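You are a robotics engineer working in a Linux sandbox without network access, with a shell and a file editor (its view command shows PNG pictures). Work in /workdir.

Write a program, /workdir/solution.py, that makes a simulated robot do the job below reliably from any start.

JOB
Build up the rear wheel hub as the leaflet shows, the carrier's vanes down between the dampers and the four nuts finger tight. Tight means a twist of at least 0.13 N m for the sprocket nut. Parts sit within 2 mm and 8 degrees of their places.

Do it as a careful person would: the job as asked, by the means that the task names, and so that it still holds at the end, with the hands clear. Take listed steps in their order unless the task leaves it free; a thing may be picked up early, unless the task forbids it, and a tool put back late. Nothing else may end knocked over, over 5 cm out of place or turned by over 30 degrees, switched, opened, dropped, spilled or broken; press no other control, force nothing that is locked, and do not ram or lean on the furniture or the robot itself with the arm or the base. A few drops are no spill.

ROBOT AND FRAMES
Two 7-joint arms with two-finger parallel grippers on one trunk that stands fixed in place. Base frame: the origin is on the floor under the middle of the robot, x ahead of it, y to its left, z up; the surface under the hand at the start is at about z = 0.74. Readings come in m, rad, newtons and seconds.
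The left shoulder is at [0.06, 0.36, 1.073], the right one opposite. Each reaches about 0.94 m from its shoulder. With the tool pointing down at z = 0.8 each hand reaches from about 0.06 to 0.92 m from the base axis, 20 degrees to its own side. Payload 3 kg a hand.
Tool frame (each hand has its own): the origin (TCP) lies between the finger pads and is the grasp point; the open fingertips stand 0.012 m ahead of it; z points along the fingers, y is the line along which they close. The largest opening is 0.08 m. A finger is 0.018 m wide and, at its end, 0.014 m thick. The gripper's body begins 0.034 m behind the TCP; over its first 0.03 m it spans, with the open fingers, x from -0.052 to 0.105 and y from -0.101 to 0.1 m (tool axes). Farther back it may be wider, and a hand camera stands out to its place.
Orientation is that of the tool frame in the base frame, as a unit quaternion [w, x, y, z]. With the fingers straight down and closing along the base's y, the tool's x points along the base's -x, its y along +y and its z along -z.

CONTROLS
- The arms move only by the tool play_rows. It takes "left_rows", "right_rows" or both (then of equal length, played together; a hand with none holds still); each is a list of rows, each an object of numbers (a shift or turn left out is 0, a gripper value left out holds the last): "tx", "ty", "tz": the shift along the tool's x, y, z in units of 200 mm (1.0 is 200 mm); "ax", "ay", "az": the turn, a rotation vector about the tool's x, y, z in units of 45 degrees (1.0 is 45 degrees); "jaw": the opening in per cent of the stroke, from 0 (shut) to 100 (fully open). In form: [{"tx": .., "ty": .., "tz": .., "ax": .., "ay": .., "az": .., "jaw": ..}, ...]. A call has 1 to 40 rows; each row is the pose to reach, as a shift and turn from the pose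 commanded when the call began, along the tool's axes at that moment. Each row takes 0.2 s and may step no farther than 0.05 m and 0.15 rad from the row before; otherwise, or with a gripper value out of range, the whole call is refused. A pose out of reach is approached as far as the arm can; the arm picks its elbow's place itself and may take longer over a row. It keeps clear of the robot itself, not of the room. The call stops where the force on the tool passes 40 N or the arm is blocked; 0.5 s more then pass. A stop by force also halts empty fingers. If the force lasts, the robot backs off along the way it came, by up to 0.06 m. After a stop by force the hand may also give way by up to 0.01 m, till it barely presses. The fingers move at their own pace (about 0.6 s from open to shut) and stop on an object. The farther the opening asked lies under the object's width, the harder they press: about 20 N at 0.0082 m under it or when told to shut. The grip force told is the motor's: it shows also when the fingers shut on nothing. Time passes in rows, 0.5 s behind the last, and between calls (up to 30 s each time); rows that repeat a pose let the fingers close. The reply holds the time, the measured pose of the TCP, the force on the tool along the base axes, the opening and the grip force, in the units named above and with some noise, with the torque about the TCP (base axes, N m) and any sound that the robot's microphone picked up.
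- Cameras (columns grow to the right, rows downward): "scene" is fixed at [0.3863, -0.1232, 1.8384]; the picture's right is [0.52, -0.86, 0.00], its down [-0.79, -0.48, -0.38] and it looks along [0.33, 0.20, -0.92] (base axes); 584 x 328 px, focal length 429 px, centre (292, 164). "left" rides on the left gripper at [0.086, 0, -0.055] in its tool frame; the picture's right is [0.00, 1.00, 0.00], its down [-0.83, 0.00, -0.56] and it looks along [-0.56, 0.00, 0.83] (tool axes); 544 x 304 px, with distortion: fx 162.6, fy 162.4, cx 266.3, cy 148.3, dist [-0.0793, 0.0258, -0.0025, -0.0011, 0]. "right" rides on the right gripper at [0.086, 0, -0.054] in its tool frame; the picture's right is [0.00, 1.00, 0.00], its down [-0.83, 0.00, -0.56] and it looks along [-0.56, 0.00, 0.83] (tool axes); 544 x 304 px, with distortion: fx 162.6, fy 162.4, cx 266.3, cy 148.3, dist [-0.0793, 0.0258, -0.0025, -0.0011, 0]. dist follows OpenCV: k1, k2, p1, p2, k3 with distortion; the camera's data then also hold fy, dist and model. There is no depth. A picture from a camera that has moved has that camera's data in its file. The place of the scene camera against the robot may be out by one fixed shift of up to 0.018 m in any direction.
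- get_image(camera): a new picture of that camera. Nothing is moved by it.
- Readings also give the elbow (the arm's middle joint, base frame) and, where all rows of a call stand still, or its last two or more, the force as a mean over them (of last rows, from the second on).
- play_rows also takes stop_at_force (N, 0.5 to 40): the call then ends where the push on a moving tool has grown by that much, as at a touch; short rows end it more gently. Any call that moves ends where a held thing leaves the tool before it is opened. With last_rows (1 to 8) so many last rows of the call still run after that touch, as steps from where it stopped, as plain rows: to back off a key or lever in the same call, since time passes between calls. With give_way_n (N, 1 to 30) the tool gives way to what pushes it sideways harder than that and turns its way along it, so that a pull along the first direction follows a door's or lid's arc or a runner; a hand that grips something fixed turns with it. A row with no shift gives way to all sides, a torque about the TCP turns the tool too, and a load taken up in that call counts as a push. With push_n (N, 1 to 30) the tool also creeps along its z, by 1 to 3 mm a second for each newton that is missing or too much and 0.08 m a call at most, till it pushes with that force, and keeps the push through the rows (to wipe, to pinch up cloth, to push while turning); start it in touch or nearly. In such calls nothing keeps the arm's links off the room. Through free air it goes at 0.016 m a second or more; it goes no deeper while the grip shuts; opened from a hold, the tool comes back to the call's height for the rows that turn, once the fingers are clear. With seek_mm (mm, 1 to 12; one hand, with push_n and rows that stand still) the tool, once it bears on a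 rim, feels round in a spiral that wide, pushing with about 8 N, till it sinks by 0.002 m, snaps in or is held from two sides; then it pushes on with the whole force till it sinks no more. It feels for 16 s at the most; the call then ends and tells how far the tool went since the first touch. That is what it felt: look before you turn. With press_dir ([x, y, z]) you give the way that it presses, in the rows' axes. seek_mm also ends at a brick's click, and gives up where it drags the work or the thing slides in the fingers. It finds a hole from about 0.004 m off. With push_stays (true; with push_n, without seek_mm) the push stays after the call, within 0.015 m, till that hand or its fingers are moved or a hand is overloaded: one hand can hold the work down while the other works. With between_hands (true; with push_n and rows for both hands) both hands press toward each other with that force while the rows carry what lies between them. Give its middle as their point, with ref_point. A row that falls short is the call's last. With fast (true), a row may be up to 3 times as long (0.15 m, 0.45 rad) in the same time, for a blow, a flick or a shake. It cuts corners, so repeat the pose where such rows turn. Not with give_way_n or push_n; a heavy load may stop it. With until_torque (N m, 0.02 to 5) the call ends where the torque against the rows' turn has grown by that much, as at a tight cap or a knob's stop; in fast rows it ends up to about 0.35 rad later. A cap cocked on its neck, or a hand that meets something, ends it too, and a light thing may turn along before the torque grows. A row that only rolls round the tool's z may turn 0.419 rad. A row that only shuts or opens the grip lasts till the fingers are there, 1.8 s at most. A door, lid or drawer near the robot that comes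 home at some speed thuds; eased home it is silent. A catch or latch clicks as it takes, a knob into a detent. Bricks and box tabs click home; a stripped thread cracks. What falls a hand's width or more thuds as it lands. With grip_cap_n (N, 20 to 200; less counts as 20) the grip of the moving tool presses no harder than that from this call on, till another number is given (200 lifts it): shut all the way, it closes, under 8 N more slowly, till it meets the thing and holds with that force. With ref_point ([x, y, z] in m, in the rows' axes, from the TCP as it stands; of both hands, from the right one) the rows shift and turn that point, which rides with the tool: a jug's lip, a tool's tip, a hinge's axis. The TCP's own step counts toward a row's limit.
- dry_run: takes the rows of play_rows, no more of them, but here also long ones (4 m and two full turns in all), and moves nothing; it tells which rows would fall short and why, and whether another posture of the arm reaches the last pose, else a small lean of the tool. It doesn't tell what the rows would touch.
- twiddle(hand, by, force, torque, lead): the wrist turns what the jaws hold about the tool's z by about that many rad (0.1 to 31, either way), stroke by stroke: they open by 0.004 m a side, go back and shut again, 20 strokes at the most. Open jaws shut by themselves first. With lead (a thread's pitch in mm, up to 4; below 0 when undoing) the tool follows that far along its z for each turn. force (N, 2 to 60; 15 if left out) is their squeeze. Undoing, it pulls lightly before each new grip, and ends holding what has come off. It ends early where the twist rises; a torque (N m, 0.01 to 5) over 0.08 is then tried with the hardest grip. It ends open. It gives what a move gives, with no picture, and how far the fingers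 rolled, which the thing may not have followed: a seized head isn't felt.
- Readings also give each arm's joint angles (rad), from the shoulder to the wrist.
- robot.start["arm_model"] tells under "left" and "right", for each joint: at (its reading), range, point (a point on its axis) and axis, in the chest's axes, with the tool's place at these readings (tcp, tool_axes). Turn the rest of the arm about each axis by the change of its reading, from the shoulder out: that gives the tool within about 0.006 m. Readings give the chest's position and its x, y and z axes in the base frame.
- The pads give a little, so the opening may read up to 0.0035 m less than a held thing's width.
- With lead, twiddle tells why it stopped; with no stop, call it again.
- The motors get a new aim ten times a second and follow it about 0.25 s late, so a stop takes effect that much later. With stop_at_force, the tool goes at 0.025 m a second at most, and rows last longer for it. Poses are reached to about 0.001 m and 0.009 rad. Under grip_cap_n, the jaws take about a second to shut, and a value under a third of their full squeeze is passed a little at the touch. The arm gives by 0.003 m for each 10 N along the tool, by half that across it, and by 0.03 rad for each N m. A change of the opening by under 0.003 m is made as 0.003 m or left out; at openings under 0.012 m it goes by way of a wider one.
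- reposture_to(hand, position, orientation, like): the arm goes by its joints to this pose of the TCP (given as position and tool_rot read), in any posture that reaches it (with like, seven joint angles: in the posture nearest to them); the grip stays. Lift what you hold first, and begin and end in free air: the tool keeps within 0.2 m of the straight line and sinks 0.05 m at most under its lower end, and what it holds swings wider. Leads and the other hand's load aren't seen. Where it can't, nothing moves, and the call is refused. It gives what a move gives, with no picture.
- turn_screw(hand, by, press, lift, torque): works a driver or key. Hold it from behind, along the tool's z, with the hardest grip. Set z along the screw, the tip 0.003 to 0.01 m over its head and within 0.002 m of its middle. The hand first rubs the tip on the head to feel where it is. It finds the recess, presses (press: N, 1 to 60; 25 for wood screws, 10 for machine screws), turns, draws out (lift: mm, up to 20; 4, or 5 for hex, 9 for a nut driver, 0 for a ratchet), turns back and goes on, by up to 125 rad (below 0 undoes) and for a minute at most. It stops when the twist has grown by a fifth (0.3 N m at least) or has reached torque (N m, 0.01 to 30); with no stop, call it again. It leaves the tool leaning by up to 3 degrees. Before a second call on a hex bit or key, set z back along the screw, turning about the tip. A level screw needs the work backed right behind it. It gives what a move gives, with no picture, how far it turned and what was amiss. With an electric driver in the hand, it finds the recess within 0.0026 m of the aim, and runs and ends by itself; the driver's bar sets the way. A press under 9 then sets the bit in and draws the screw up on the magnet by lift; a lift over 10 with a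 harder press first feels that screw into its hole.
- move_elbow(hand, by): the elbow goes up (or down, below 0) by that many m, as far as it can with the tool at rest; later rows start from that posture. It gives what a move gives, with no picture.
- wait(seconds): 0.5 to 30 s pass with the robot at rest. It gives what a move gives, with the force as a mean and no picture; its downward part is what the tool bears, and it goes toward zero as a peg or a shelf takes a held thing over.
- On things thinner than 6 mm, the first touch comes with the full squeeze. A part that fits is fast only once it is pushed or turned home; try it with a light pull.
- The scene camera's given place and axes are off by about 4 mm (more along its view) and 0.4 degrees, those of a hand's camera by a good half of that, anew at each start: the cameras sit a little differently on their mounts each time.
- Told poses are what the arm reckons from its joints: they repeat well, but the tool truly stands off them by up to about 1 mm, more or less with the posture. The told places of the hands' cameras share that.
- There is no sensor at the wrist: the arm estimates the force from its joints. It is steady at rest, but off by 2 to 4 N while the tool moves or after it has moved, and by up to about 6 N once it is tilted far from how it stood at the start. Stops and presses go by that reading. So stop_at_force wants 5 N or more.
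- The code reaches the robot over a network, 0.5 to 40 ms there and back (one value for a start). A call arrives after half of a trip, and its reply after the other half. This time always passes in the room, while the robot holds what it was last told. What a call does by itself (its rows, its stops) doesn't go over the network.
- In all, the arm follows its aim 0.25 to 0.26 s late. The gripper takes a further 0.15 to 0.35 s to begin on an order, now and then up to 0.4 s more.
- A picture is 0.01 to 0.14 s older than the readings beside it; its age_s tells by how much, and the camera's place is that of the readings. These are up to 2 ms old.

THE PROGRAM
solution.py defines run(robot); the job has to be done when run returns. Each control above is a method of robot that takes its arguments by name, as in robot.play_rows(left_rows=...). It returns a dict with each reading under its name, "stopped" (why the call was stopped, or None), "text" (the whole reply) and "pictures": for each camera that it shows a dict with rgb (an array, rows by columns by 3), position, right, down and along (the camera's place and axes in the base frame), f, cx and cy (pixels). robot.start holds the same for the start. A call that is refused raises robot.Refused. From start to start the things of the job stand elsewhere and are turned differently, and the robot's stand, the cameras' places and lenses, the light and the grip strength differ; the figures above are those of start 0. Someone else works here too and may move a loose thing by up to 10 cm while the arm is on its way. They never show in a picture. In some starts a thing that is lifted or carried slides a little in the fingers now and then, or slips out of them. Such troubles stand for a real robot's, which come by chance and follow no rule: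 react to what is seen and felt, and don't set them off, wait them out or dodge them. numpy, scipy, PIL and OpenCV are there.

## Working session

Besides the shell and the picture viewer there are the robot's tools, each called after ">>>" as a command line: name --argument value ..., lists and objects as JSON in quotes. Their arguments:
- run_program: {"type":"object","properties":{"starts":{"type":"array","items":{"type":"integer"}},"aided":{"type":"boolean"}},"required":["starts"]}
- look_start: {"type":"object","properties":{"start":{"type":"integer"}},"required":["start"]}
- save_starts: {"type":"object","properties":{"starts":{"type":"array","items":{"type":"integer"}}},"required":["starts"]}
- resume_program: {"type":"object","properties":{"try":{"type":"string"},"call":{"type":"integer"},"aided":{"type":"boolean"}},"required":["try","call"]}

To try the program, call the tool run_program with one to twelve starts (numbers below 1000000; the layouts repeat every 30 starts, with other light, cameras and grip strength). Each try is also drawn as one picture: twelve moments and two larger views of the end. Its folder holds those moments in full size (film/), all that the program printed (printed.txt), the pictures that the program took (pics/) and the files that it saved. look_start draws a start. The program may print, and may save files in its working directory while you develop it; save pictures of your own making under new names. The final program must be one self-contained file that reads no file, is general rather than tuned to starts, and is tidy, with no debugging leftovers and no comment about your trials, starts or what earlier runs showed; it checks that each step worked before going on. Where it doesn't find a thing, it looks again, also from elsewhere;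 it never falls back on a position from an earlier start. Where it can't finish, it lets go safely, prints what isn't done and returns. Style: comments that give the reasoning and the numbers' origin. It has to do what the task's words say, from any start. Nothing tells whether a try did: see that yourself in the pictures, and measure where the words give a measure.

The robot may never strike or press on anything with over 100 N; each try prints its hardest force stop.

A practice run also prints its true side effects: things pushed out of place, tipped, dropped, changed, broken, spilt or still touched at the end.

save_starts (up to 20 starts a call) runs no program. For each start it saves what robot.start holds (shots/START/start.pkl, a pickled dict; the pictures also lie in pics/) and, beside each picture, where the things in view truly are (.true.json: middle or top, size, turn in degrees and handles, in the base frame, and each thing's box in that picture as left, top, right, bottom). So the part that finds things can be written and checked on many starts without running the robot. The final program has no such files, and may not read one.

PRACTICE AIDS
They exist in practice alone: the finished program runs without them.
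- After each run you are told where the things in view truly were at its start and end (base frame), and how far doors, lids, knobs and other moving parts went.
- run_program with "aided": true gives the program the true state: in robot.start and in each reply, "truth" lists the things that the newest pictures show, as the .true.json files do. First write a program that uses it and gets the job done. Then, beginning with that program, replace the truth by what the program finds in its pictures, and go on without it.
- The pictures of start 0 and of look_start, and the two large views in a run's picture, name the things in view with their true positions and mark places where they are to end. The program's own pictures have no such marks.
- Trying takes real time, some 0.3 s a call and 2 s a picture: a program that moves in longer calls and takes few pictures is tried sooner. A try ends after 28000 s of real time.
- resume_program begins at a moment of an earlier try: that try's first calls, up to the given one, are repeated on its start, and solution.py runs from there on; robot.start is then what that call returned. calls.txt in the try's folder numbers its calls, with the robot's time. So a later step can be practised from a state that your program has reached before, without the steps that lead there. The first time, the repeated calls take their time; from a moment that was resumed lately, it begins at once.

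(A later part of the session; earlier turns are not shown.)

```bash
cd /workdir && wc -l src/* && cat build.sh && cat src/60_job.py
```

```text
   88 src/10_geom.py
  218 src/20_shapes.py
  211 src/30_vision.py
  183 src/40_arm.py
   77 src/50_grasp.py
  583 src/60_job.py
 1360 total
#!/bin/bash
# build.sh [exp file]: solution.py = src (+ dev helpers + experiment)
cd /workdir
if [ -z "$1" ]; then cat src/*.py > solution.py; else cat src/*.py exp/dev.py "$1" > solution.py; fi
python -m py_compile solution.py && wc -l solution.py


# ---------------------------------------------------------------- the job

# The leaflet's steps, with the seats in the hub's frame. A pocket's middle lies 44 from the axle and a stud 54.1;
# the heights are those of each part's top, added up from the parts under it.
STUDS = [turn(z=90 * k) @ shift(x=54.1) for k in range(4)]
STEPS = [
    (BEARING, [shift(z=7.0)]),
    (DAMPER, [turn(z=side * angle) @ shift(44, 0, 8.9) for angle in (22.5, 67.5, 112.5, 157.5) for side in (1, -1)]),
    (CARRIER, [shift(z=16.5)]),
    (SPROCKET, [shift(z=22.5)]),
    (WASHER, [stud @ shift(z=25.7) for stud in STUDS]),
    (NUT, [stud @ shift(z=36.7) for stud in STUDS]),
    (COLLAR, [shift(z=50.7)]),
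]
TRAVEL = HUB_HEIGHT + 120   # the TCP over the table, where even the carrier's vanes pass 20 over the axle
LOOKOUT = HUB_HEIGHT + 95   # ... and where the empty fingers do
PITCH = 1.5                 # of the studs' thread
TIGHT = 0.16                # N m: a quarter more than the job asks of a nut
RESTING = (5, 5, 1, 0.3, 0.3, 5)    # the slack of a fit for a part that stands level at a known height


class Setback(Exception):
    """An attempt went wrong in a way that another one may mend."""


class Stuck(Exception):
    """The job can't go on."""


@dataclass(eq=False)
class Part:
    """A loose part, as it was last seen."""
    shape: Shape
    pose: np.ndarray
    share: float            # of its edges that were found; 0 once it has been sought there in vain
    misses: int = 0         # how often the hand has gone for it
    blocked: tuple = ()     # the hand's yaws at which it wasn't seen well, or the fingers met something


@dataclass(eq=False)
class Plan:
    """How to take a part: the strain of it, the arm, the tool's pose on the part, and the openings before and after."""
    cost: float
    part: Part
    arm: Arm = None
    grasp: np.ndarray = None
    wide: float = None
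    width: float = None


class Job:
    def __init__(self, robot):
        self.arms = [Arm(robot, 'left'), Arm(robot, 'right')]
        self.arm = None         # the one at work; the other waits at its side
        self.hub = None
        self.fitted = [(HUB, np.eye(4))]
        self.loose = []
        self.hints = {}         # for each kind of part, where one was last
        self.vacant = []        # free spots on the tray, where dampers stood
        self.load = None        # the part in the hand, with the place it came from
        self.held = None        # ... its pose in the tool's frame
        self.width = None       # ... and the opening with which it was taken

    # ------------------------------------------------------------ moving

    def move(self, *targets, **options):
        stopped = self.arm.go(*targets, **options)
        if stopped:
            raise Setback(stopped)

    def travel(self, target, jaw=None):
        """Straight up, across over everything, and straight down. The jaws change only on the way across."""
        height = self.arm.table + (TRAVEL if self.load else LOOKOUT)
        if self.arm.aim[2, 3] < height - 5:
            self.move(at_least(self.arm.aim, height), rest=0)
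        over = at_least(target, height)
        self.move(over, over, target, jaw=jaw)

    def park(self):
        self.travel(tool_at((600, 480 * self.arm.sign, 950), 0), STROKE)
        self.arm.parked = True

    def use(self, arm):
        for other in self.arms:
            if other is not arm and not other.parked:
                self.arm = other
                self.park()
        self.arm, arm.parked = arm, False

    def nearer_arm(self, position):
        return self.arms[0] if position[1] > 0 else self.arms[1]

    def lower(self, target, pace=3.0):
        """Goes down till it touches something. Returns how far short of the target it is."""
        for _ in range(2):      # the force reading also jumps by itself; a true touch comes again
            stopped = self.arm.go(target, pace=pace, stop_at_force=7)
            short = self.arm.tool[2, 3] - target[2, 3]
            if not stopped or short < 1.5:
                break
        return short

    def feel(self, position, yaw, opening, clear):
        """The height of what the fingertips meet, coming down from clear over this position."""
        self.move(tool_at(position + (TIP + clear) * UP, yaw), jaw=opening, rest=3)
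        self.lower(tool_at(position + (TIP - clear) * UP, yaw), 2)
        return self.arm.tool[2, 3] - TIP

    # ------------------------------------------------------------ looking

    def lookouts(self, near):
        """Tool poses from which the bench is searched: by this place first, then all over, then with the hand turned."""
        grid = [(x, y) for x in (690, 790) for y in (-440, -270, -100, 100, 270, 440)]
        spots = [(np.clip(near[0] - 20, 620, 790), np.clip(near[1], -500, 500)), *sorted(grid, key=lambda spot: math.dist(spot, near))]
        return [(sweep, tool_at((*spot, TABLE + LOOKOUT), yaw)) for sweep, yaw in enumerate((0, 50, -50)) for spot in spots]

    def look_from(self, tool):
        if not self.load:
            self.use(self.nearer_arm(tool[:3, 3]))
        tool = self.arm.within_reach(tool)
        self.travel(at_least(tool, self.arm.table + TRAVEL) if self.load else tool, None if self.load else STROKE)
        return self.arm.look()

    def missing(self, shape):
        seats = next(seats for kind, seats in STEPS if kind is shape)
        return len(seats) - sum(kind is shape for kind, _ in self.fitted)

    def survey(self, tool, shapes, sweep=0):
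        """Notes the loose parts of these kinds that are seen from there."""
        view = self.look_from(tool)
        bulk = [carry_solid(self.hub, block(circle(HUB.radius, 16), -HUB_HEIGHT, 0))]
        for shape in sorted(shapes, key=lambda shape: -shape.radius):
            # Details of a larger part can pass for a small one. Only the sprocket has room under it.
            taken = [(self.hub, 90)] + [(part.pose, part.shape.radius + 4) for part in self.loose
                                        if part.share and shape.radius + 2 < part.shape.radius < SPROCKET.radius]
            allowed = lambda p: all(math.dist(p[:2], pose[:2, 3]) > room for pose, room in taken) and not view.hidden(p[None], bulk)[0]
            top = self.arm.table + shape.tops[sweep % len(shape.tops)]
            for pose, share in find(shape, view, top, self.missing(shape) + 1, allowed):
                known = [part for part in self.loose if part.shape is shape and apart(part.pose, pose) < max(shape.radius, 15)]
                if not known:
                    self.loose.append(Part(shape, pose, share))
                elif share > known[0].share:
                    known[0].pose, known[0].share = pose, share

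    def candidates(self, shape):
        """The likeliest loose parts of this kind. While none is likely the search goes on, and the bar is lowered."""
        promise = lambda part: part.share - 0.15 * part.misses - math.dist(part.pose[:2, 3], self.hints[shape]) / 1000
        for looks, (sweep, tool) in enumerate(self.lookouts(self.hints[shape])):
            bar = shape.mark.sure - 0.2 - 0.05 * looks
            parts = [part for part in self.loose if part.shape is shape and part.share and promise(part) > bar]
            if parts:
                return sorted(parts, key=promise)[-self.missing(shape):]
            self.survey(tool, [shape], sweep)
        raise Stuck(f'no {shape.name} is to be found')

    def face(self):
        """The uppermost large part of the hub, by which it is located, with all that hides it; and that part's seat."""
        shape, seat = [(shape, seat) for shape, seat in self.fitted if shape.large][-1]
        return replace(shape, solids=[solid for other, pose in self.fitted for solid in other.solids_at(inverse(seat) @ pose)]), seat

    def load_solids(self, view):
        return self.load.shape.solids_at(view.tool @ self.held) if self.load else []

    def see_hub(self, view):
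        """Corrects the hub's pose by a picture. Tells whether it is about where it was."""
        shape, seat = self.face()
        height = self.arm.table + HUB_HEIGHT
        poses = turned(shape, levelled(self.hub, height) @ seat, 1)
        pose = identify(shape, poses, [view], 6, (5, 5, 0.3, 0.3, 0.3, 5), self.load_solids(view))
        if pose is not None:
            self.hub = levelled(pose @ inverse(seat), height)
        return pose is not None

    def find_hub(self):
        shape, seat = self.face()
        last = upright((BENCH[1] - 200, 0, 0)) if self.hub is None else self.hub
        for _, tool in self.lookouts(last[:2, 3]):
            view = self.look_from(tool)
            top = self.arm.table + HUB_HEIGHT + seat[2, 3]
            for pose, _ in find(shape, view, top, 1, lambda p: True, yaw_of(last @ seat), self.load_solids(view)):
                self.hub = pose @ inverse(seat)
                return
        raise Stuck('the hub is not to be found')

    def check_hub(self, yaw=None):
        """Looks at the hub with the empty hand from right over it, where errors of the arm are those of the placing."""
        arm = self.arm
        for _ in range(3):
            self.use(arm)
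            position = levelled(self.hub, arm.table + LOOKOUT)[:3, 3]
            self.travel(arm.within_reach(tool_at(position, arm.bearing_to(position) if yaw is None else yaw)), STROKE)
            view = arm.look()
            if self.see_hub(view):
                return view
            self.find_hub()
        raise Stuck('the hub is not seen clearly')

    # ------------------------------------------------------------ setting up

    def calibrate(self, position, turns):
        """Learns the camera's mount from views of the hub with the hand turned by these angles."""
        arm, views = self.arm, []
        for angle in turns:
            self.travel(tool_at(position, arm.bearing_to(position) + arm.sign * angle), STROKE)
            views.append(arm.look())
        hub = fit_mount(arm, views, self.hub)
        if hub is None:
            raise Setback('the hub is not where it was')
        # An eighth of a turn swaps the tall ribs and the low ones, which a single view may confuse.
        fits = [refine(HUB, hub @ turn(z=angle), views, RESTING) for angle in (0, 45)]
        self.hub = levelled(max(fits, key=lambda fit: fit[1])[0])

    def pull_hub(self):
        """The hub stands too far out for an upright hand, so it is drawn nearer by one of its ribs.

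        At the goal its foot is still on the table, and the left hand reaches the farthest stud.
        """
        goal = np.array([638.0, np.clip(self.hub[1, 3], -108, 108)])
        if abs(goal - self.hub[:2, 3]).max() < 14:
            return True
        self.use(self.nearer_arm(self.hub[:3, 3]))
        arm = self.arm
        self.calibrate(levelled(self.hub, arm.table + LOOKOUT)[:3, 3] - 80 * heading(arm.bearing_to(self.hub[:3, 3])), (60, 0, -60))
        # The fingertips go into the pockets on both sides of the rib. The lean keeps the palm off the axle.
        grasp = upright(self.hub[:3, 3], wrapped(yaw_of(self.hub), 90)) @ tool_at((-46, 0, 0), 0, 20)
        self.travel(shift(z=30) @ grasp, 14)
        self.lower(shift(z=-12) @ grasp, 2)
        self.move(shift(z=1) @ arm.aim, free=False)     # leaning on the hub would brake it
        arm.set_jaw(0)
        if not 2 < arm.opening < 10:
            raise Setback('the fingers missed the rib')
        way = np.r_[goal - self.hub[:2, 3], 0]
        lag = 7 * unit(way)     # the arm gives by this much under the pull
        start = arm.aim
        self.move(shift(*lag) @ start, shift(*way + lag) @ start, shift(*way) @ start, pace=2.5, free=False)
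        arm.set_jaw(14)
        self.hub = shift(*way) @ self.hub
        self.find_hub()
        return False

    def gauge(self, arm):
        """Calibrates an arm's camera all round the hub, and its heights by touching the hub's rim."""
        self.use(arm)
        self.calibrate(levelled(self.hub, arm.table + LOOKOUT)[:3, 3], (90, 0, -90, -180))
        yaw = arm.bearing_to(self.hub[:3, 3])
        rim = self.hub[:3, 3] - 62 * heading(yaw)
        self.travel(tool_at(rim + 75 * UP, yaw), 0)
        felt = self.feel(rim, yaw, 0, 15)
        if abs(felt - self.hub[2, 3]) > 12:
            raise Setback('the rim is not where it was seen')
        arm.mount = shift(z=self.hub[2, 3] - felt) @ arm.mount
        arm.table, self.hub = felt - HUB_HEIGHT, levelled(self.hub, felt)
        return True

    def set_up(self):
        self.find_hub()
        start = self.hub[1, 3]
        self.persist('bring the hub within reach', self.pull_hub, self.find_hub)
        # The trays stand to either side of where the hub was.
        for arm in self.arms:
            self.persist('gauge the hub', lambda: self.gauge(arm), self.find_hub)
            for x in (690, 790):
                self.survey(tool_at((x, start + 280 * arm.sign, arm.table + LOOKOUT), 0), HANDLING)
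        for shape in HANDLING:
            self.hints[shape] = 740, start + (280 if shape in (DAMPER, WASHER, NUT) else -280)

    # ------------------------------------------------------------ taking a part

    def posts(self, but=None):
        """What stands about, as upright cylinders."""
        standing = [(shape, self.hub @ seat) for shape, seat in self.fitted]
        standing += [(part.shape, part.pose) for part in self.loose if part.share and part is not but]
        return [post for shape, pose in standing for post in shape.posts_at(pose)]

    def seating(self, arm, shape, held, seat):
        """The easiest of the ways in which a held part can sit in this seat: its strain, and the part's pose on the hub."""
        handling, axle = HANDLING[shape], self.posts()[:1] if shape is DAMPER else []

        def cost(pose):
            tool = self.hub @ pose @ shift(z=handling.release) @ inverse(held)
            # A nut is turned clockwise by half a turn from there.
            return strain(arm, tool, handling.wide, axle) + (shape is NUT) * abs(arm.roll(tool) - 90) / 10
        return min(((cost(pose), pose) for pose in alike(shape, seat)), key=lambda option: option[0])

    def parking(self, arm, part, held):
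        """The easiest way to stand a held part on a free spot: its strain, and the part's pose there."""
        shape, posts = part.shape, self.posts(but=part)
        free = [spot for spot in self.vacant if all(math.dist(spot[:2, 3], post[:2]) > post[2] + shape.radius for post in posts)]
        poses = [pose for spot in free for pose in alike(shape, spot @ shift(z=shape.tops[-1]))]
< truncated 96 characters >(0.0, 220 - apart(pose, self.hub)) / 5
        return min(((cost(pose), pose) for pose in poses), key=lambda option: option[0], default=(math.inf, None))

    def plan(self, part, tilt, goal):
        """The easiest way to take the part and put it down, of which goal(arm, held) tells the strain."""
        handling, posts, options = HANDLING[part.shape], self.posts(but=part), []
        for arm in self.arms:
            for grasp, width in handling.grasps(tilt):
                tool = part.pose @ grasp
                # A part that gives trouble may lie in a tight place: the fingers then open less, and try other ways round.
                wide = width + 6 if part.misses > 1 else handling.wide
                tried = sum(math.exp(-abs(wrapped(tool_yaw(tool) - yaw, 180)) / 15) for yaw in part.blocked)
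                cost = strain(arm, tool, wide, posts) + 30 * tried + arm.stretch(tool) / 200
                options.append(Plan(cost, part, arm, grasp, wide, width))
        best = Plan(math.inf, part)
        for plan in sorted(options, key=lambda plan: plan.cost)[:40]:
            if plan.cost < best.cost:
                plan.cost += goal(plan.arm, inverse(plan.grasp))[0]
                best = min(best, plan, key=lambda plan: plan.cost)
        return best

    def examine(self, part, views, span, steps):
        """Fits the part to the near pictures, on whatever it may be lying."""
        shape, eye, fits = part.shape, views[0].pose[:3, 3], []
        for top in shape.tops:
            sight = part.pose[:3, 3] - eye
            pose = upright(eye + sight * (self.arm.table + top - eye[2]) / sight[2], yaw_of(part.pose))
            fits.append(match(shape, turned(shape, pose, steps), views, span, RESTING))
        pose, share = max(fits, key=lambda fit: fit[1])
        # A shadow or a slant can blot out edges. So a part that turns up here again is seen from another side and
        # judged less strictly; the width of the grip has the last word.
        if share < shape.sure - 0.05 * min(part.misses - 1, 4):
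            part.share = 0.0
            part.blocked += (tool_yaw(views[0].tool),)
            self.survey(self.lookouts(part.pose[:2, 3])[0][1], [shape])
            raise Setback(f'the {shape.name} is not where it was')
        part.pose = levelled(pose)

    def take(self, plan):
        part, arm, grasp = plan.part, plan.arm, plan.grasp
        shape, handling = part.shape, HANDLING[part.shape]
        part.misses += 1
        self.use(arm)
        # From a little beyond, the camera looks down more steeply, so an error in height tells less on the place.
        tool = part.pose @ grasp
        spots = [shift(*beyond * heading(tool_yaw(tool)) + over * UP) @ tool for beyond, over in ((40, 45), (20, 60), (0, 80))]
        self.travel(next((spot for spot in spots if strain(arm, spot, STROKE, self.posts()) < plan.cost + 3), spots[-1]), STROKE)
        views = [arm.look()]
        self.examine(part, views, 12, 2)
        self.move(shift(z=25) @ part.pose @ grasp, jaw=plan.wide, rest=2)
        views.append(arm.look())
        self.examine(part, views, 3, 0)
        # A tray's rim, or the table under a flat part, lets the fingertips down less far.
        short = self.lower(part.pose @ grasp)
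        if short > handling.spare:
            part.blocked += (tool_yaw(arm.tool),)
            raise Setback(f'the fingers met something by the {shape.name}')
        if short > 1.5:
            self.move(shift(z=0.5) @ arm.aim, free=False)
        arm.set_jaw(0)
        if not -3 < arm.opening - plan.width < 1.5:
            raise Setback(f'the grip on the {shape.name} is {arm.opening:.1f} wide')
        # The fingers centre the part between them; along the pads it stays where it was.
        miss = (inverse(arm.tool) @ part.pose @ grasp)[:3, 3]
        self.loose.remove(part)
        self.hints[shape] = part.pose[:2, 3]
        self.load, self.held, self.width = part, shift(miss[0], 0, miss[2]) @ inverse(grasp), arm.opening
        self.see_load(arm.look(), lifted=False)
        self.move(shift(z=25) @ arm.aim, pace=10, rest=0)

    def put_down(self, pose):
        part, tool = self.load, pose @ inverse(self.held)
        self.travel(shift(z=15) @ tool)
        self.lower(tool)
        self.arm.set_jaw(self.arm.opening + 10)
        part.pose, part.blocked, self.load = pose, (), None
        self.loose.append(part)

    def fetch(self, shape, seat):
        """Takes a part so that it can go into the seat. One that lies too awkwardly for that is moved first."""
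        parts, goal = self.candidates(shape), lambda arm, held: self.seating(arm, shape, held, seat)
        # Those next to the hub go first, since it grows into the hand's way.
        rank = lambda plan: plan.cost + 10 * plan.part.misses + min(apart(plan.part.pose, self.hub), 220) / 5
        plan = min((self.plan(part, HANDLING[shape].tilt, goal) for part in parts), key=rank)
        if plan.cost == math.inf:
            aside = min((self.plan(part, 35, lambda arm, held: self.parking(arm, part, held)) for part in parts), key=rank)
            if aside.cost == math.inf:
                for part in parts:
                    part.misses += 3
                raise Setback(f'the {shape.name} is out of reach')
            self.take(aside)
            self.put_down(self.parking(self.arm, aside.part, self.held)[1])
            return False
        if shape.large:     # it will hide most of the hub
            self.use(plan.arm)
            self.check_hub(tool_yaw(self.hub @ goal(plan.arm, inverse(plan.grasp))[1] @ plan.grasp))
        self.take(plan)
        if shape is DAMPER:
            self.vacant.append(plan.part.pose @ shift(z=-DAMPER.tops[-1]))
        return True

    # ------------------------------------------------------------ fitting a part

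    def see_load(self, view, lifted=True):
        """Corrects the part's pose in the hand by a picture.

        One picture can't tell a shift toward the camera from a drop. So the place along the pads is
        settled before the part is lifted, and what changes after that is taken for a slide downward.
        """
        shape = self.load.shape
        if abs(self.arm.opening - self.width) > 3:
            raise Setback(f'the {shape.name} has slipped')
        frame = upright((view.tool @ self.held)[:3, 3], tool_yaw(view.tool))
        drops, level, down = (range(-2, 9), 0.05, 3) if lifted else ([0], 0.4, 0.3)
        spin = 2 if shape.large else 0.02       # the pads square a part with flat sides
        poses = [shift(z=-drop) @ inverse(frame) @ view.tool @ self.held for drop in drops]
        pose, share = match(shape, poses, [view.seen_from(frame)], 0, (level, level, down, 0.1, 0.3, spin))
        if share > 0.4:     # a dark part shows few of its edges between the dark fingers
            self.held = inverse(view.tool) @ frame @ pose

    def over(self, seat, height, nearer=0.0):
        """The tool's pose that has the part this far over its seat, and so much nearer to the camera's side."""
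        tool = self.hub @ seat @ shift(z=height) @ inverse(self.held)
        return shift(*-nearer * heading(tool_yaw(tool))) @ tool

    def sight(self, seat, height, travel=False):
        """Holds the part this far over its seat, and looks at both."""
        for _ in range(3):
            (self.travel if travel else self.move)(self.over(seat, height))
            view = self.arm.look()
            self.see_load(view)
            if self.load.shape.large or self.see_hub(view):
                return
            self.find_hub()
            travel = True
        raise Setback('the hub is not seen clearly')

    def insert(self, seat):
        """Brings the part down to where it is let go."""
        arm, shape = self.arm, self.load.shape
        handling = HANDLING[shape]
        high = arm.table + TRAVEL - self.over(seat, 0)[2, 3]
        self.sight(seat, high, travel=True)
        # A picture tells least along its line of sight, so that is where further attempts are spread.
        for attempt, spread in enumerate((0.0, 0.7, -0.7)):
            if high > handling.entry + 25 or attempt:
                self.sight(seat, handling.entry + 8)
            # Slowly while it finds its way on, then as fast as a guarded move goes.
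            heights = handling.entry + 3, max(handling.entry - 8, handling.release), handling.release
            start, first, goal = (self.over(seat, height, handling.nearer + spread) for height in heights)
            self.move(start, pace=10)
            arm.home_in(start, 0.4, 3)
            if self.lower(first, 2) > 1.8 and attempt:
                arm.press(12, 1.0, seek_mm=3)
            if arm.tool[2, 3] - first[2, 3] < 1.8:
                # A large part goes in unseen, so it has to be felt landing.
                beyond = 5.0 * shape.large
                short = self.lower(shift(z=-beyond) @ goal) - beyond if first[2, 3] - goal[2, 3] > 1 else 0.0
                if beyond and short < -2.5:
                    raise Setback(f'the hub is not under the {shape.name}')
                if short < 1.8:
                    return
            self.move(shift(z=self.over(seat, handling.entry + 8)[2, 3] - arm.aim[2, 3]) @ arm.aim, pace=10)
        raise Setback(f'the {shape.name} does not go in')

    def spin(self, angle, sink=0.0, **options):
        """Rolls the hand. Tells whether the twist has stopped it."""
        rows = math.ceil(abs(angle) / 23.5)     # a row may roll by 24 degrees
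        poses = [self.arm.aim @ shift(z=sink * k / rows) @ turn(z=angle * k / rows) for k in range(1, rows + 1)]
        stopped = self.arm.play(poses, **options)
        if stopped and 'torque' not in stopped:
            raise Setback(stopped)
        return bool(stopped)

    def screw(self, seat):
        """Runs the nut down by half turns, till it stays put and the fingers ride over its corners.

        That takes the grip (about 20 N) times the nut's side (9.8 mm): 0.2 N m, and more with friction.
        The twist that the wrist tells is too noisy to go by alone, but one more stroke has to confirm it.
        """
        arm, height, stays_put = self.arm, HANDLING[NUT].release, False
        self.move(self.over(seat, height - 0.8), free=False)
        flats, grasp = arm.opening, tool_at(HANDLING[NUT].grips[0][0], tool_yaw(inverse(self.held)))
        for _ in range(22):     # 13 half turns take it down
            tight = False
            if stays_put:
                tight, stays_put = self.spin(180, until_torque=TIGHT), False
            else:
                # Toward the end the opening is read at two angles 30 degrees apart, one of which is near a corner.
                for angle in (150, 30) if height < 3 else (180,):
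                    self.spin(angle, PITCH * angle / 360)
                    stays_put |= arm.opening > flats + 1.2
            arm.set_jaw(25)
            if tight:
                return
            self.spin(-180)
            arm.correct_aim()
            height = max(height - PITCH / 2, 0.0)
            self.move(self.hub @ seat @ shift(z=height) @ grasp, rest=0)
            arm.set_jaw(0)
        raise Setback('the nut does not get tight')

    def verify(self, shape, seat):
        """Feels for the part's top, which also presses it home. The bearing is out of the fingers' reach and is looked at."""
        handling, yaw = HANDLING[shape], tool_yaw(self.arm.aim)
        if handling.probe:
            opening, level = handling.probe
            top = (self.hub @ seat)[:3, 3] + level * UP
            self.move(tool_at(top + (TIP + 12) * UP, yaw), pace=10, rest=0)
            error = self.feel(top, yaw, opening, 12) - top[2]
            if error > 2:
                self.arm.press(25, 1.0)
                error = self.feel(top, yaw, opening, 12) - top[2]
        else:
            view = self.check_hub()
            poses = [self.hub @ seat @ shift(z=z) for z in range(0, 61, 4)]
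            pose = identify(shape, poses, [view], 2, (0.5, 0.5, 5, 1, 1, 1), HUB.solids_at(self.hub))
            error = -math.inf if pose is None else pose[2, 3] - poses[0][2, 3]
        if error > 2:
            raise Stuck(f'the {shape.name} stays {error:.1f} over its seat')
        if error < -2:
            raise Setback(f'the {shape.name} is not in its seat')

    def fit(self, shape, seat):
        if not self.fetch(shape, seat):
            return False
        seat = self.seating(self.arm, shape, self.held, seat)[1]
        self.insert(seat)
        part, self.load = self.load, None
        if shape is NUT:
            self.screw(seat)
        else:
            self.arm.set_jaw(self.width + 11)
        self.verify(shape, seat)
        self.fitted.append((shape, seat))
        if shape is WASHER:     # its empty peg can pass for a washer, so that place is tried last
            self.loose.append(Part(shape, part.pose, 0.0, misses=10))
        return True

    # ------------------------------------------------------------ mishaps

    def let_go(self):
        """Puts back what the hand holds, and draws the hand up."""
        arm, part = self.arm, self.load
        if part and arm.opening > self.width - 3:
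            # A washer may have tipped in the grip. It would stay so on its peg, but falls level on the tray.
            spot = self.parking(arm, part, self.held)[1] if part.shape is WASHER else None
            self.put_down(part.pose if spot is None else spot)
        else:
            self.load = None
            arm.set_jaw(arm.opening + 10)
        if part:    # put down or lost, it lies about under the hand
            self.hints[part.shape] = arm.tool[:2, 3]
        arm.go(at_least(arm.aim, arm.table + LOOKOUT))

    def persist(self, what, attempt, after_setback=None, tries=24):
        """Repeats the attempt till it tells that it has worked."""
        for _ in range(tries):
            try:
                if attempt():
                    return
            except Setback as why:
                print(f'Trying again to {what}: {why}')
                self.let_go()
                if after_setback:
                    after_setback()
        raise Stuck(f'could not {what}')

    def build(self):
        self.set_up()
        for shape, seats in STEPS:
            for seat in seats:
                self.persist(f'fit a {shape.name}', lambda: self.fit(shape, seat))

    def finish(self):
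        if self.load:
            self.let_go()
        self.use(self.arm)
        self.park()


def run(robot):
    job = Job(robot)
    try:
        job.build()
    except (Stuck, Setback, robot.Refused) as why:
        print('Stopped:', why)
    try:
        job.finish()
    except (Setback, robot.Refused) as why:
        print('The hands could not be cleared:', why)
    undone = [f'{job.missing(shape)} x {shape.name}' for shape, _ in STEPS if job.missing(shape)]
    print('Not fitted: ' + ', '.join(undone) if undone else 'The hub is built up and the nuts are tight.')
```

```bash
cd /workdir && cat src/40_arm.py src/50_grasp.py
```

```text
# ---------------------------------------------------------------- arms

DOWN = np.diag([-1.0, 1.0, -1.0, 1.0])      # fingers down, closing along y, camera on the robot's side
TIP = 12.0          # the fingertips stand this far ahead of the TCP
STROKE = 80.0
TABLE = 740.0       # as the task tells it; each arm then feels for it


def tool_at(position, yaw, tilt=0.0):
    """A tool pose. The tilt is about the closing line and swings the fingers away from the camera's side."""
    return upright(position, yaw) @ turn(y=-tilt) @ DOWN


def tool_yaw(pose):
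    return math.degrees(math.atan2(-pose[0, 1], pose[1, 1]))


class Arm:
    """One arm with its gripper and its camera."""

    def __init__(self, robot, side):
        self.robot, self.side = robot, side
        self.sign = 1 if side == 'left' else -1
        self.shoulder = np.array([60.0, 360.0 * self.sign, 1073.0])
        self.read(robot.start)
        self.aim, self.aim_doubt = self.tool.copy(), 1.0
        self.told_mount = inverse(self.tool) @ self.camera_pose(robot.start['pictures'][side])
        self.mount = self.told_mount.copy()
        self.table = TABLE      # the table's height as this arm reckons it
        self.parked = False

    def read(self, reply):
        value = lambda name: np.array(reply[f'{self.side}_{name}'], float)
        self.tool = shift(*1000 * value('position'))
        self.tool[:3, :3] = Rotation.from_quat(np.roll(value('tool_rot'), -1)).as_matrix()
        self.force, self.opening = value('force'), 1000 * float(value('opening'))
        self.joints = np.degrees(value('joint angles'))
        self.reply = reply

    @staticmethod
    def camera_pose(picture):
        pose = shift(*1000 * np.array(picture['position']))
        axes = np.column_stack([picture['right'], picture['down'], picture['along']])
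        pose[:3, :3] = Rotation.from_matrix(axes).as_matrix()
        return pose

    def look(self):
        picture = self.robot.get_image(camera=self.side)['pictures'][self.side]
        tool = self.camera_pose(picture) @ inverse(self.told_mount)     # its axes are told more finely than the tool's
        tool[:3, 3] = self.tool[:3, 3]
        half = self.opening / 2
        fingers = [block(box(-11, 11, half - 2, half + 30), -40, TIP + 1), block(box(-11, 11, -half - 30, 2 - half), -40, TIP + 1)]
        view = View(picture, tool @ self.mount, [carry_solid(tool, finger) for finger in fingers])
        view.tool = tool
        return view

    def bearing_to(self, position):
        return math.degrees(math.atan2(position[1] - self.shoulder[1], position[0] - self.shoulder[0]))

    def roll(self, pose):
        """How far the last joint would be from the middle of its range (which spans 164 degrees either way)."""
        return wrapped(tool_yaw(pose) - self.bearing_to(pose[:3, 3]) + 45 * self.sign)

    def stretch(self, pose):
        """Distance from shoulder to wrist, which lies 207 behind the TCP and 88 to the side. The arm is straight at 719."""
        arm = pose[:3, 3] - 207 * pose[:3, 2] - self.shoulder
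        along = arm @ pose[:3, 2]
        return math.hypot(along, math.sqrt(arm @ arm - along ** 2) - 88)

    def within_reach(self, pose, stretch=700):
        """The pose, drawn toward the shoulder if it lies too far out."""
        while self.stretch(pose) > stretch:
            pose = shift(*-2 * heading(self.bearing_to(pose[:3, 3]))) @ pose
        return pose

    def play(self, poses, jaw=None, **options):
        """One call through these poses. Returns why it was stopped, or None."""
        rows = []
        for pose in poses:
            step = inverse(self.aim) @ pose
            row = dict(zip(('tx', 'ty', 'tz', 'ax', 'ay', 'az'), map(float, [*step[:3, 3] / 200, *rotation_vector(step) / 45])))
            rows.append(row if jaw is None else {**row, 'jaw': float(np.clip(100 * jaw / STROKE, 0, 100))})
        self.read(self.robot.play_rows(**{self.side + '_rows': rows}, **options))
        self.aim_doubt += (0.003 * np.linalg.norm(poses[-1][:3, 3] - self.aim[:3, 3])) ** 2 + 0.01
        self.aim = poses[-1].copy()
        if self.reply['stopped'] or 'push_n' in options or 'give_way_n' in options:
            self.lose_aim()
        return self.reply['stopped']

    def lose_aim(self):
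        """After a stop or a press the commanded pose lies off the measured one by what the arm gives."""
        along = self.tool[:3, 2]
        self.aim, self.aim_doubt = shift(*0.5 * along * max(0.0, -self.force @ along)) @ self.tool, 2.0

    def correct_aim(self):
        """Rows count from the commanded pose, which isn't told. In free air the tool stands within
        about 0.5 of it, so the reading corrects the running estimate."""
        miss = difference(self.tool, self.aim)
        gain = 1.0 if np.linalg.norm(miss[:3]) > 5 else self.aim_doubt / (self.aim_doubt + 0.25)
        self.aim, self.aim_doubt = nudged(self.aim, gain * miss), self.aim_doubt * (1 - gain)

    def path(self, start, target, pace):
        """Poses on the straight way to the target, with the wrist turning the way round that its range allows."""
        first, last = tool_yaw(start), tool_yaw(target)
        spin = wrapped(last - first)
        if abs(spin) > 20:
            whole = self.roll(target) - self.roll(start) + self.bearing_to(target[:3, 3]) - self.bearing_to(start[:3, 3])
            spin += 360 * round((whole - spin) / 360)
        leaning = turn(z=-first) @ start
        swing = rotation_vector(turn(z=-last) @ target @ inverse(leaning))
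        way = target[:3, 3] - start[:3, 3]
        count = max(1, math.ceil(np.linalg.norm(way) / pace), math.ceil(math.hypot(spin, *swing) / 8))
        poses = []
        for share in np.arange(1, count + 1) / count:
            poses.append(turn(z=first + share * spin) @ turn(*share * swing) @ leaning)
            poses[-1][:3, 3] = start[:3, 3] + share * way
        # A leaning hand swings its wrist outward as it turns.
        farthest = max(708, self.stretch(start), self.stretch(target)) + 1
        return [self.within_reach(pose, farthest) for pose in poses]

    def go(self, *targets, pace=32.0, rest=1, jaw=None, free=True, **options):
        """Moves through the targets, at pace mm a row. free: nothing is touched at the end."""
        poses = [self.aim]
        for target in targets:
            poses += self.path(poses[-1], target, pace)
        poses = poses[1:] + [poses[-1]] * rest
        while poses:
            count = 1      # a rotation vector tells turns of under 180 degrees only
            while count < min(40, len(poses)) and np.linalg.norm(rotation_vector(inverse(self.aim) @ poses[count])) < 165:
                count += 1
            stopped = self.play(poses[:count], jaw, **options)
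            if stopped:
                return stopped
            poses = poses[count:]
        if free and rest:
            self.correct_aim()
        return None

    def home_in(self, target, within=0.3, tries=5):
        """The joints move in steps of about a millimetre at the tool, so it takes some tries to stand right on a pose."""
        for _ in range(tries):
            miss = difference(target, self.tool)
            if np.linalg.norm(miss[:2]) < within and abs(miss[2]) < 1 and np.linalg.norm(miss[3:]) < 0.5:
                return
            self.go(nudged(self.aim, miss), rest=0)

    def rise(self, height, **options):
        return self.go(shift(z=height) @ self.aim, **options)

    def set_jaw(self, opening, **options):
        return self.play([self.aim], opening, **options)

    def press(self, force, seconds, **options):
        """Creeps along the fingers till the tool pushes with this force."""
        return self.play([self.aim] * round(seconds / 0.2), push_n=force, **options)


def fit_mount(arm, views, hub):
    """Finds how the camera truly sits on the hand, from views of the hub all round.

    Each view alone puts the hub somewhere else; the mount is what makes them agree.
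    Returns the hub's pose, or None if it isn't there in all of them.
    """
    normal = np.diag(1 / np.array([20, 20, 20, 1, 1, 10, 2, 2, 2, 0.3, 0.3, 0.3]) ** 2)
    pull = np.zeros(12)
    for view in views:
        poses = [shift(z=z) @ pose for z in range(-12, 13, 4) for pose in turned(HUB, hub, 1)]
        seen = identify(HUB, poses, [view], 12, (10, 10, 10, 0.5, 0.5, 10))
        if seen is None:
            return None
        points, gradient, offset, _ = edge_equations(view, HUB, seen, (), 1.2)
        part = motion_rows(points, gradient, seen[:3, 3])
        camera = -motion_rows(points, gradient, view.pose[:3, 3]) @ np.kron(np.eye(2), view.tool[:3, :3])
        rows = np.hstack([part, camera])
        normal += rows.T @ rows
        pull += rows.T @ (offset + part @ difference(seen, hub))
    step = np.linalg.solve(normal, pull)
    arm.mount = nudged(arm.mount, step[6:])
    for view in views:
        view.pose = view.tool @ arm.mount
    return nudged(hub, step[:6])


# ---------------------------------------------------------------- grips

@dataclass(eq=False)
class Handling:
    """How a part is held and put in its seat. Heights count from where it is when seated."""
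    grips: list         # (position, yaw) of the tool on the part, and the opening that this grip reads
    wide: float         # the opening with which the fingers go round it
    entry: float        # under this height it may meet the axle, a stud or its neighbours
    release: float      # it is let go here, where it is well guided and the hand is still clear
    probe: tuple        # the opening with which the fingertips then feel it, and how far over its top
    tilt: float = 35.0  # how far the hand may lean while it seats it
    spare: float = 3.5  # the grip still holds when the fingertips come to rest this much higher
    nearer: float = 0.0  # it goes in most readily this far on the camera's side of where the seat is seen

    def grasps(self, tilt):
        """Poses of the tool on the part, each with its opening."""
        return [(tool_at(position, yaw, lean), width) for position, yaw, width in self.grips for lean in np.arange(-tilt, tilt + 1, 5)]


def all_round(height, width, step=15, start=0):
    return [((0, 0, height), yaw, width) for yaw in range(start, 360, step)]


HANDLING = {
    # The palm would meet the axle before the bearing is down, and the fingertips can't reach it there.
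    BEARING: Handling(all_round(3, 34.3), 48, 68, 18, None, spare=6.5),
    # One pad lies on a slanting side and the other on the wide end's corner, so the wedge can't squirt out.
    # The grip by its ends is of no use next to the axle, but serves to move it aside.
    DAMPER: Handling([((6.9, -2.9 * side, 6), 22.5 * side + flip, 34.3) for side in (1, -1) for flip in (0, 180)]
                     + all_round(6, 27, 180, 90), 48, 24.5, 9, (0, 0), tilt=15, nearer=0.7),
    # These two are taken by the boss and through the windows, between the studs.
    CARRIER: Handling(all_round(15, 38.6, 90, 45), 58, 68.5, 0, (20, 20), tilt=10),
    SPROCKET: Handling(all_round(3, 59.7, 90, 45), 78, 44.5, 3, (48, 0), tilt=15),
    WASHER: Handling(all_round(7, 21.1), 38, 15, 5.8, (14, 0), tilt=25),
    # A nut is screwed on by the wrist, so it has to sit square in the hand. It goes 3 onto the stud's plain tip.
    NUT: Handling(all_round(3.5, 16.5, 60), 33, 12.5, 9.2, (12.5, 0), tilt=0),
    COLLAR: Handling(all_round(3, 25.3), 40, 23.5, 10, (18, 0), spare=6.5),
}


def hand_outline(opening):
    """Points on the fingers, the palm and the camera, in the tool's frame."""
    fingers = [(x, side * (opening / 2 + y), z) for x in (-9, 0, 9) for side in (1, -1)
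               for y, z in ((0, TIP), (14, TIP), (19, -12), (26, -34))]
    palm = [(x, y, z) for x, z in ((-32, -60), (-22, -34), (0, -34), (22, -34), (32, -60)) for y in range(-100, 101, 10)]
    bulge = [(x, y, -45) for x in (-42, -52) for y in range(-30, 31, 10)]
    camera = [(x, y, -33 if x < 70 else -40) for x in range(35, 106, 10) for y in range(-24, 25, 8)]
    return np.array(fingers + palm + bulge + camera, float)


def clearance(tool, opening, posts, table):
    """The least room between the hand and upright cylinders (x, y, radius, top), the trays' rims or the leaflet."""
    points = carry(tool, hand_outline(opening))
    posts = np.array(posts, float).reshape(-1, 4)
    beside = np.linalg.norm(points[:, None, :2] - posts[:, :2], axis=-1) - posts[:, 2]
    from_posts = np.maximum(beside, points[:, 2:] - posts[:, 3]).min(initial=math.inf)
    from_rims = points[24:, 2].min() - (table + 17)     # the fingertips feel their own way past a rim
    from_leaflet = (BENCH[1] + 10 + 0.2 * (points[:, 2] - table) - points[:, 0]).min()      # it leans back
    return min(from_posts, from_rims, from_leaflet)


def strain(arm, tool, opening, posts):
    """How awkward a pose of the hand is; infinite where it can't be had."""
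    if abs(arm.roll(tool)) > 150 or arm.stretch(tool) > 712:
        return math.inf
    room = clearance(tool, opening, posts, arm.table)
    if room < 0:
        return math.inf
    askew = abs(wrapped(tool_yaw(tool) - arm.bearing_to(tool[:3, 3])))
    return askew / 90 + lean_of(tool @ DOWN) / 5 + max(0.0, arm.stretch(tool) - 695) / 3 + max(0.0, 8 - room)


def alike(shape, pose):
    """All poses in which the part would sit in the same way."""
    return [pose @ turn(z=angle) for angle in np.arange(0, 360, shape.period or 15)]
```

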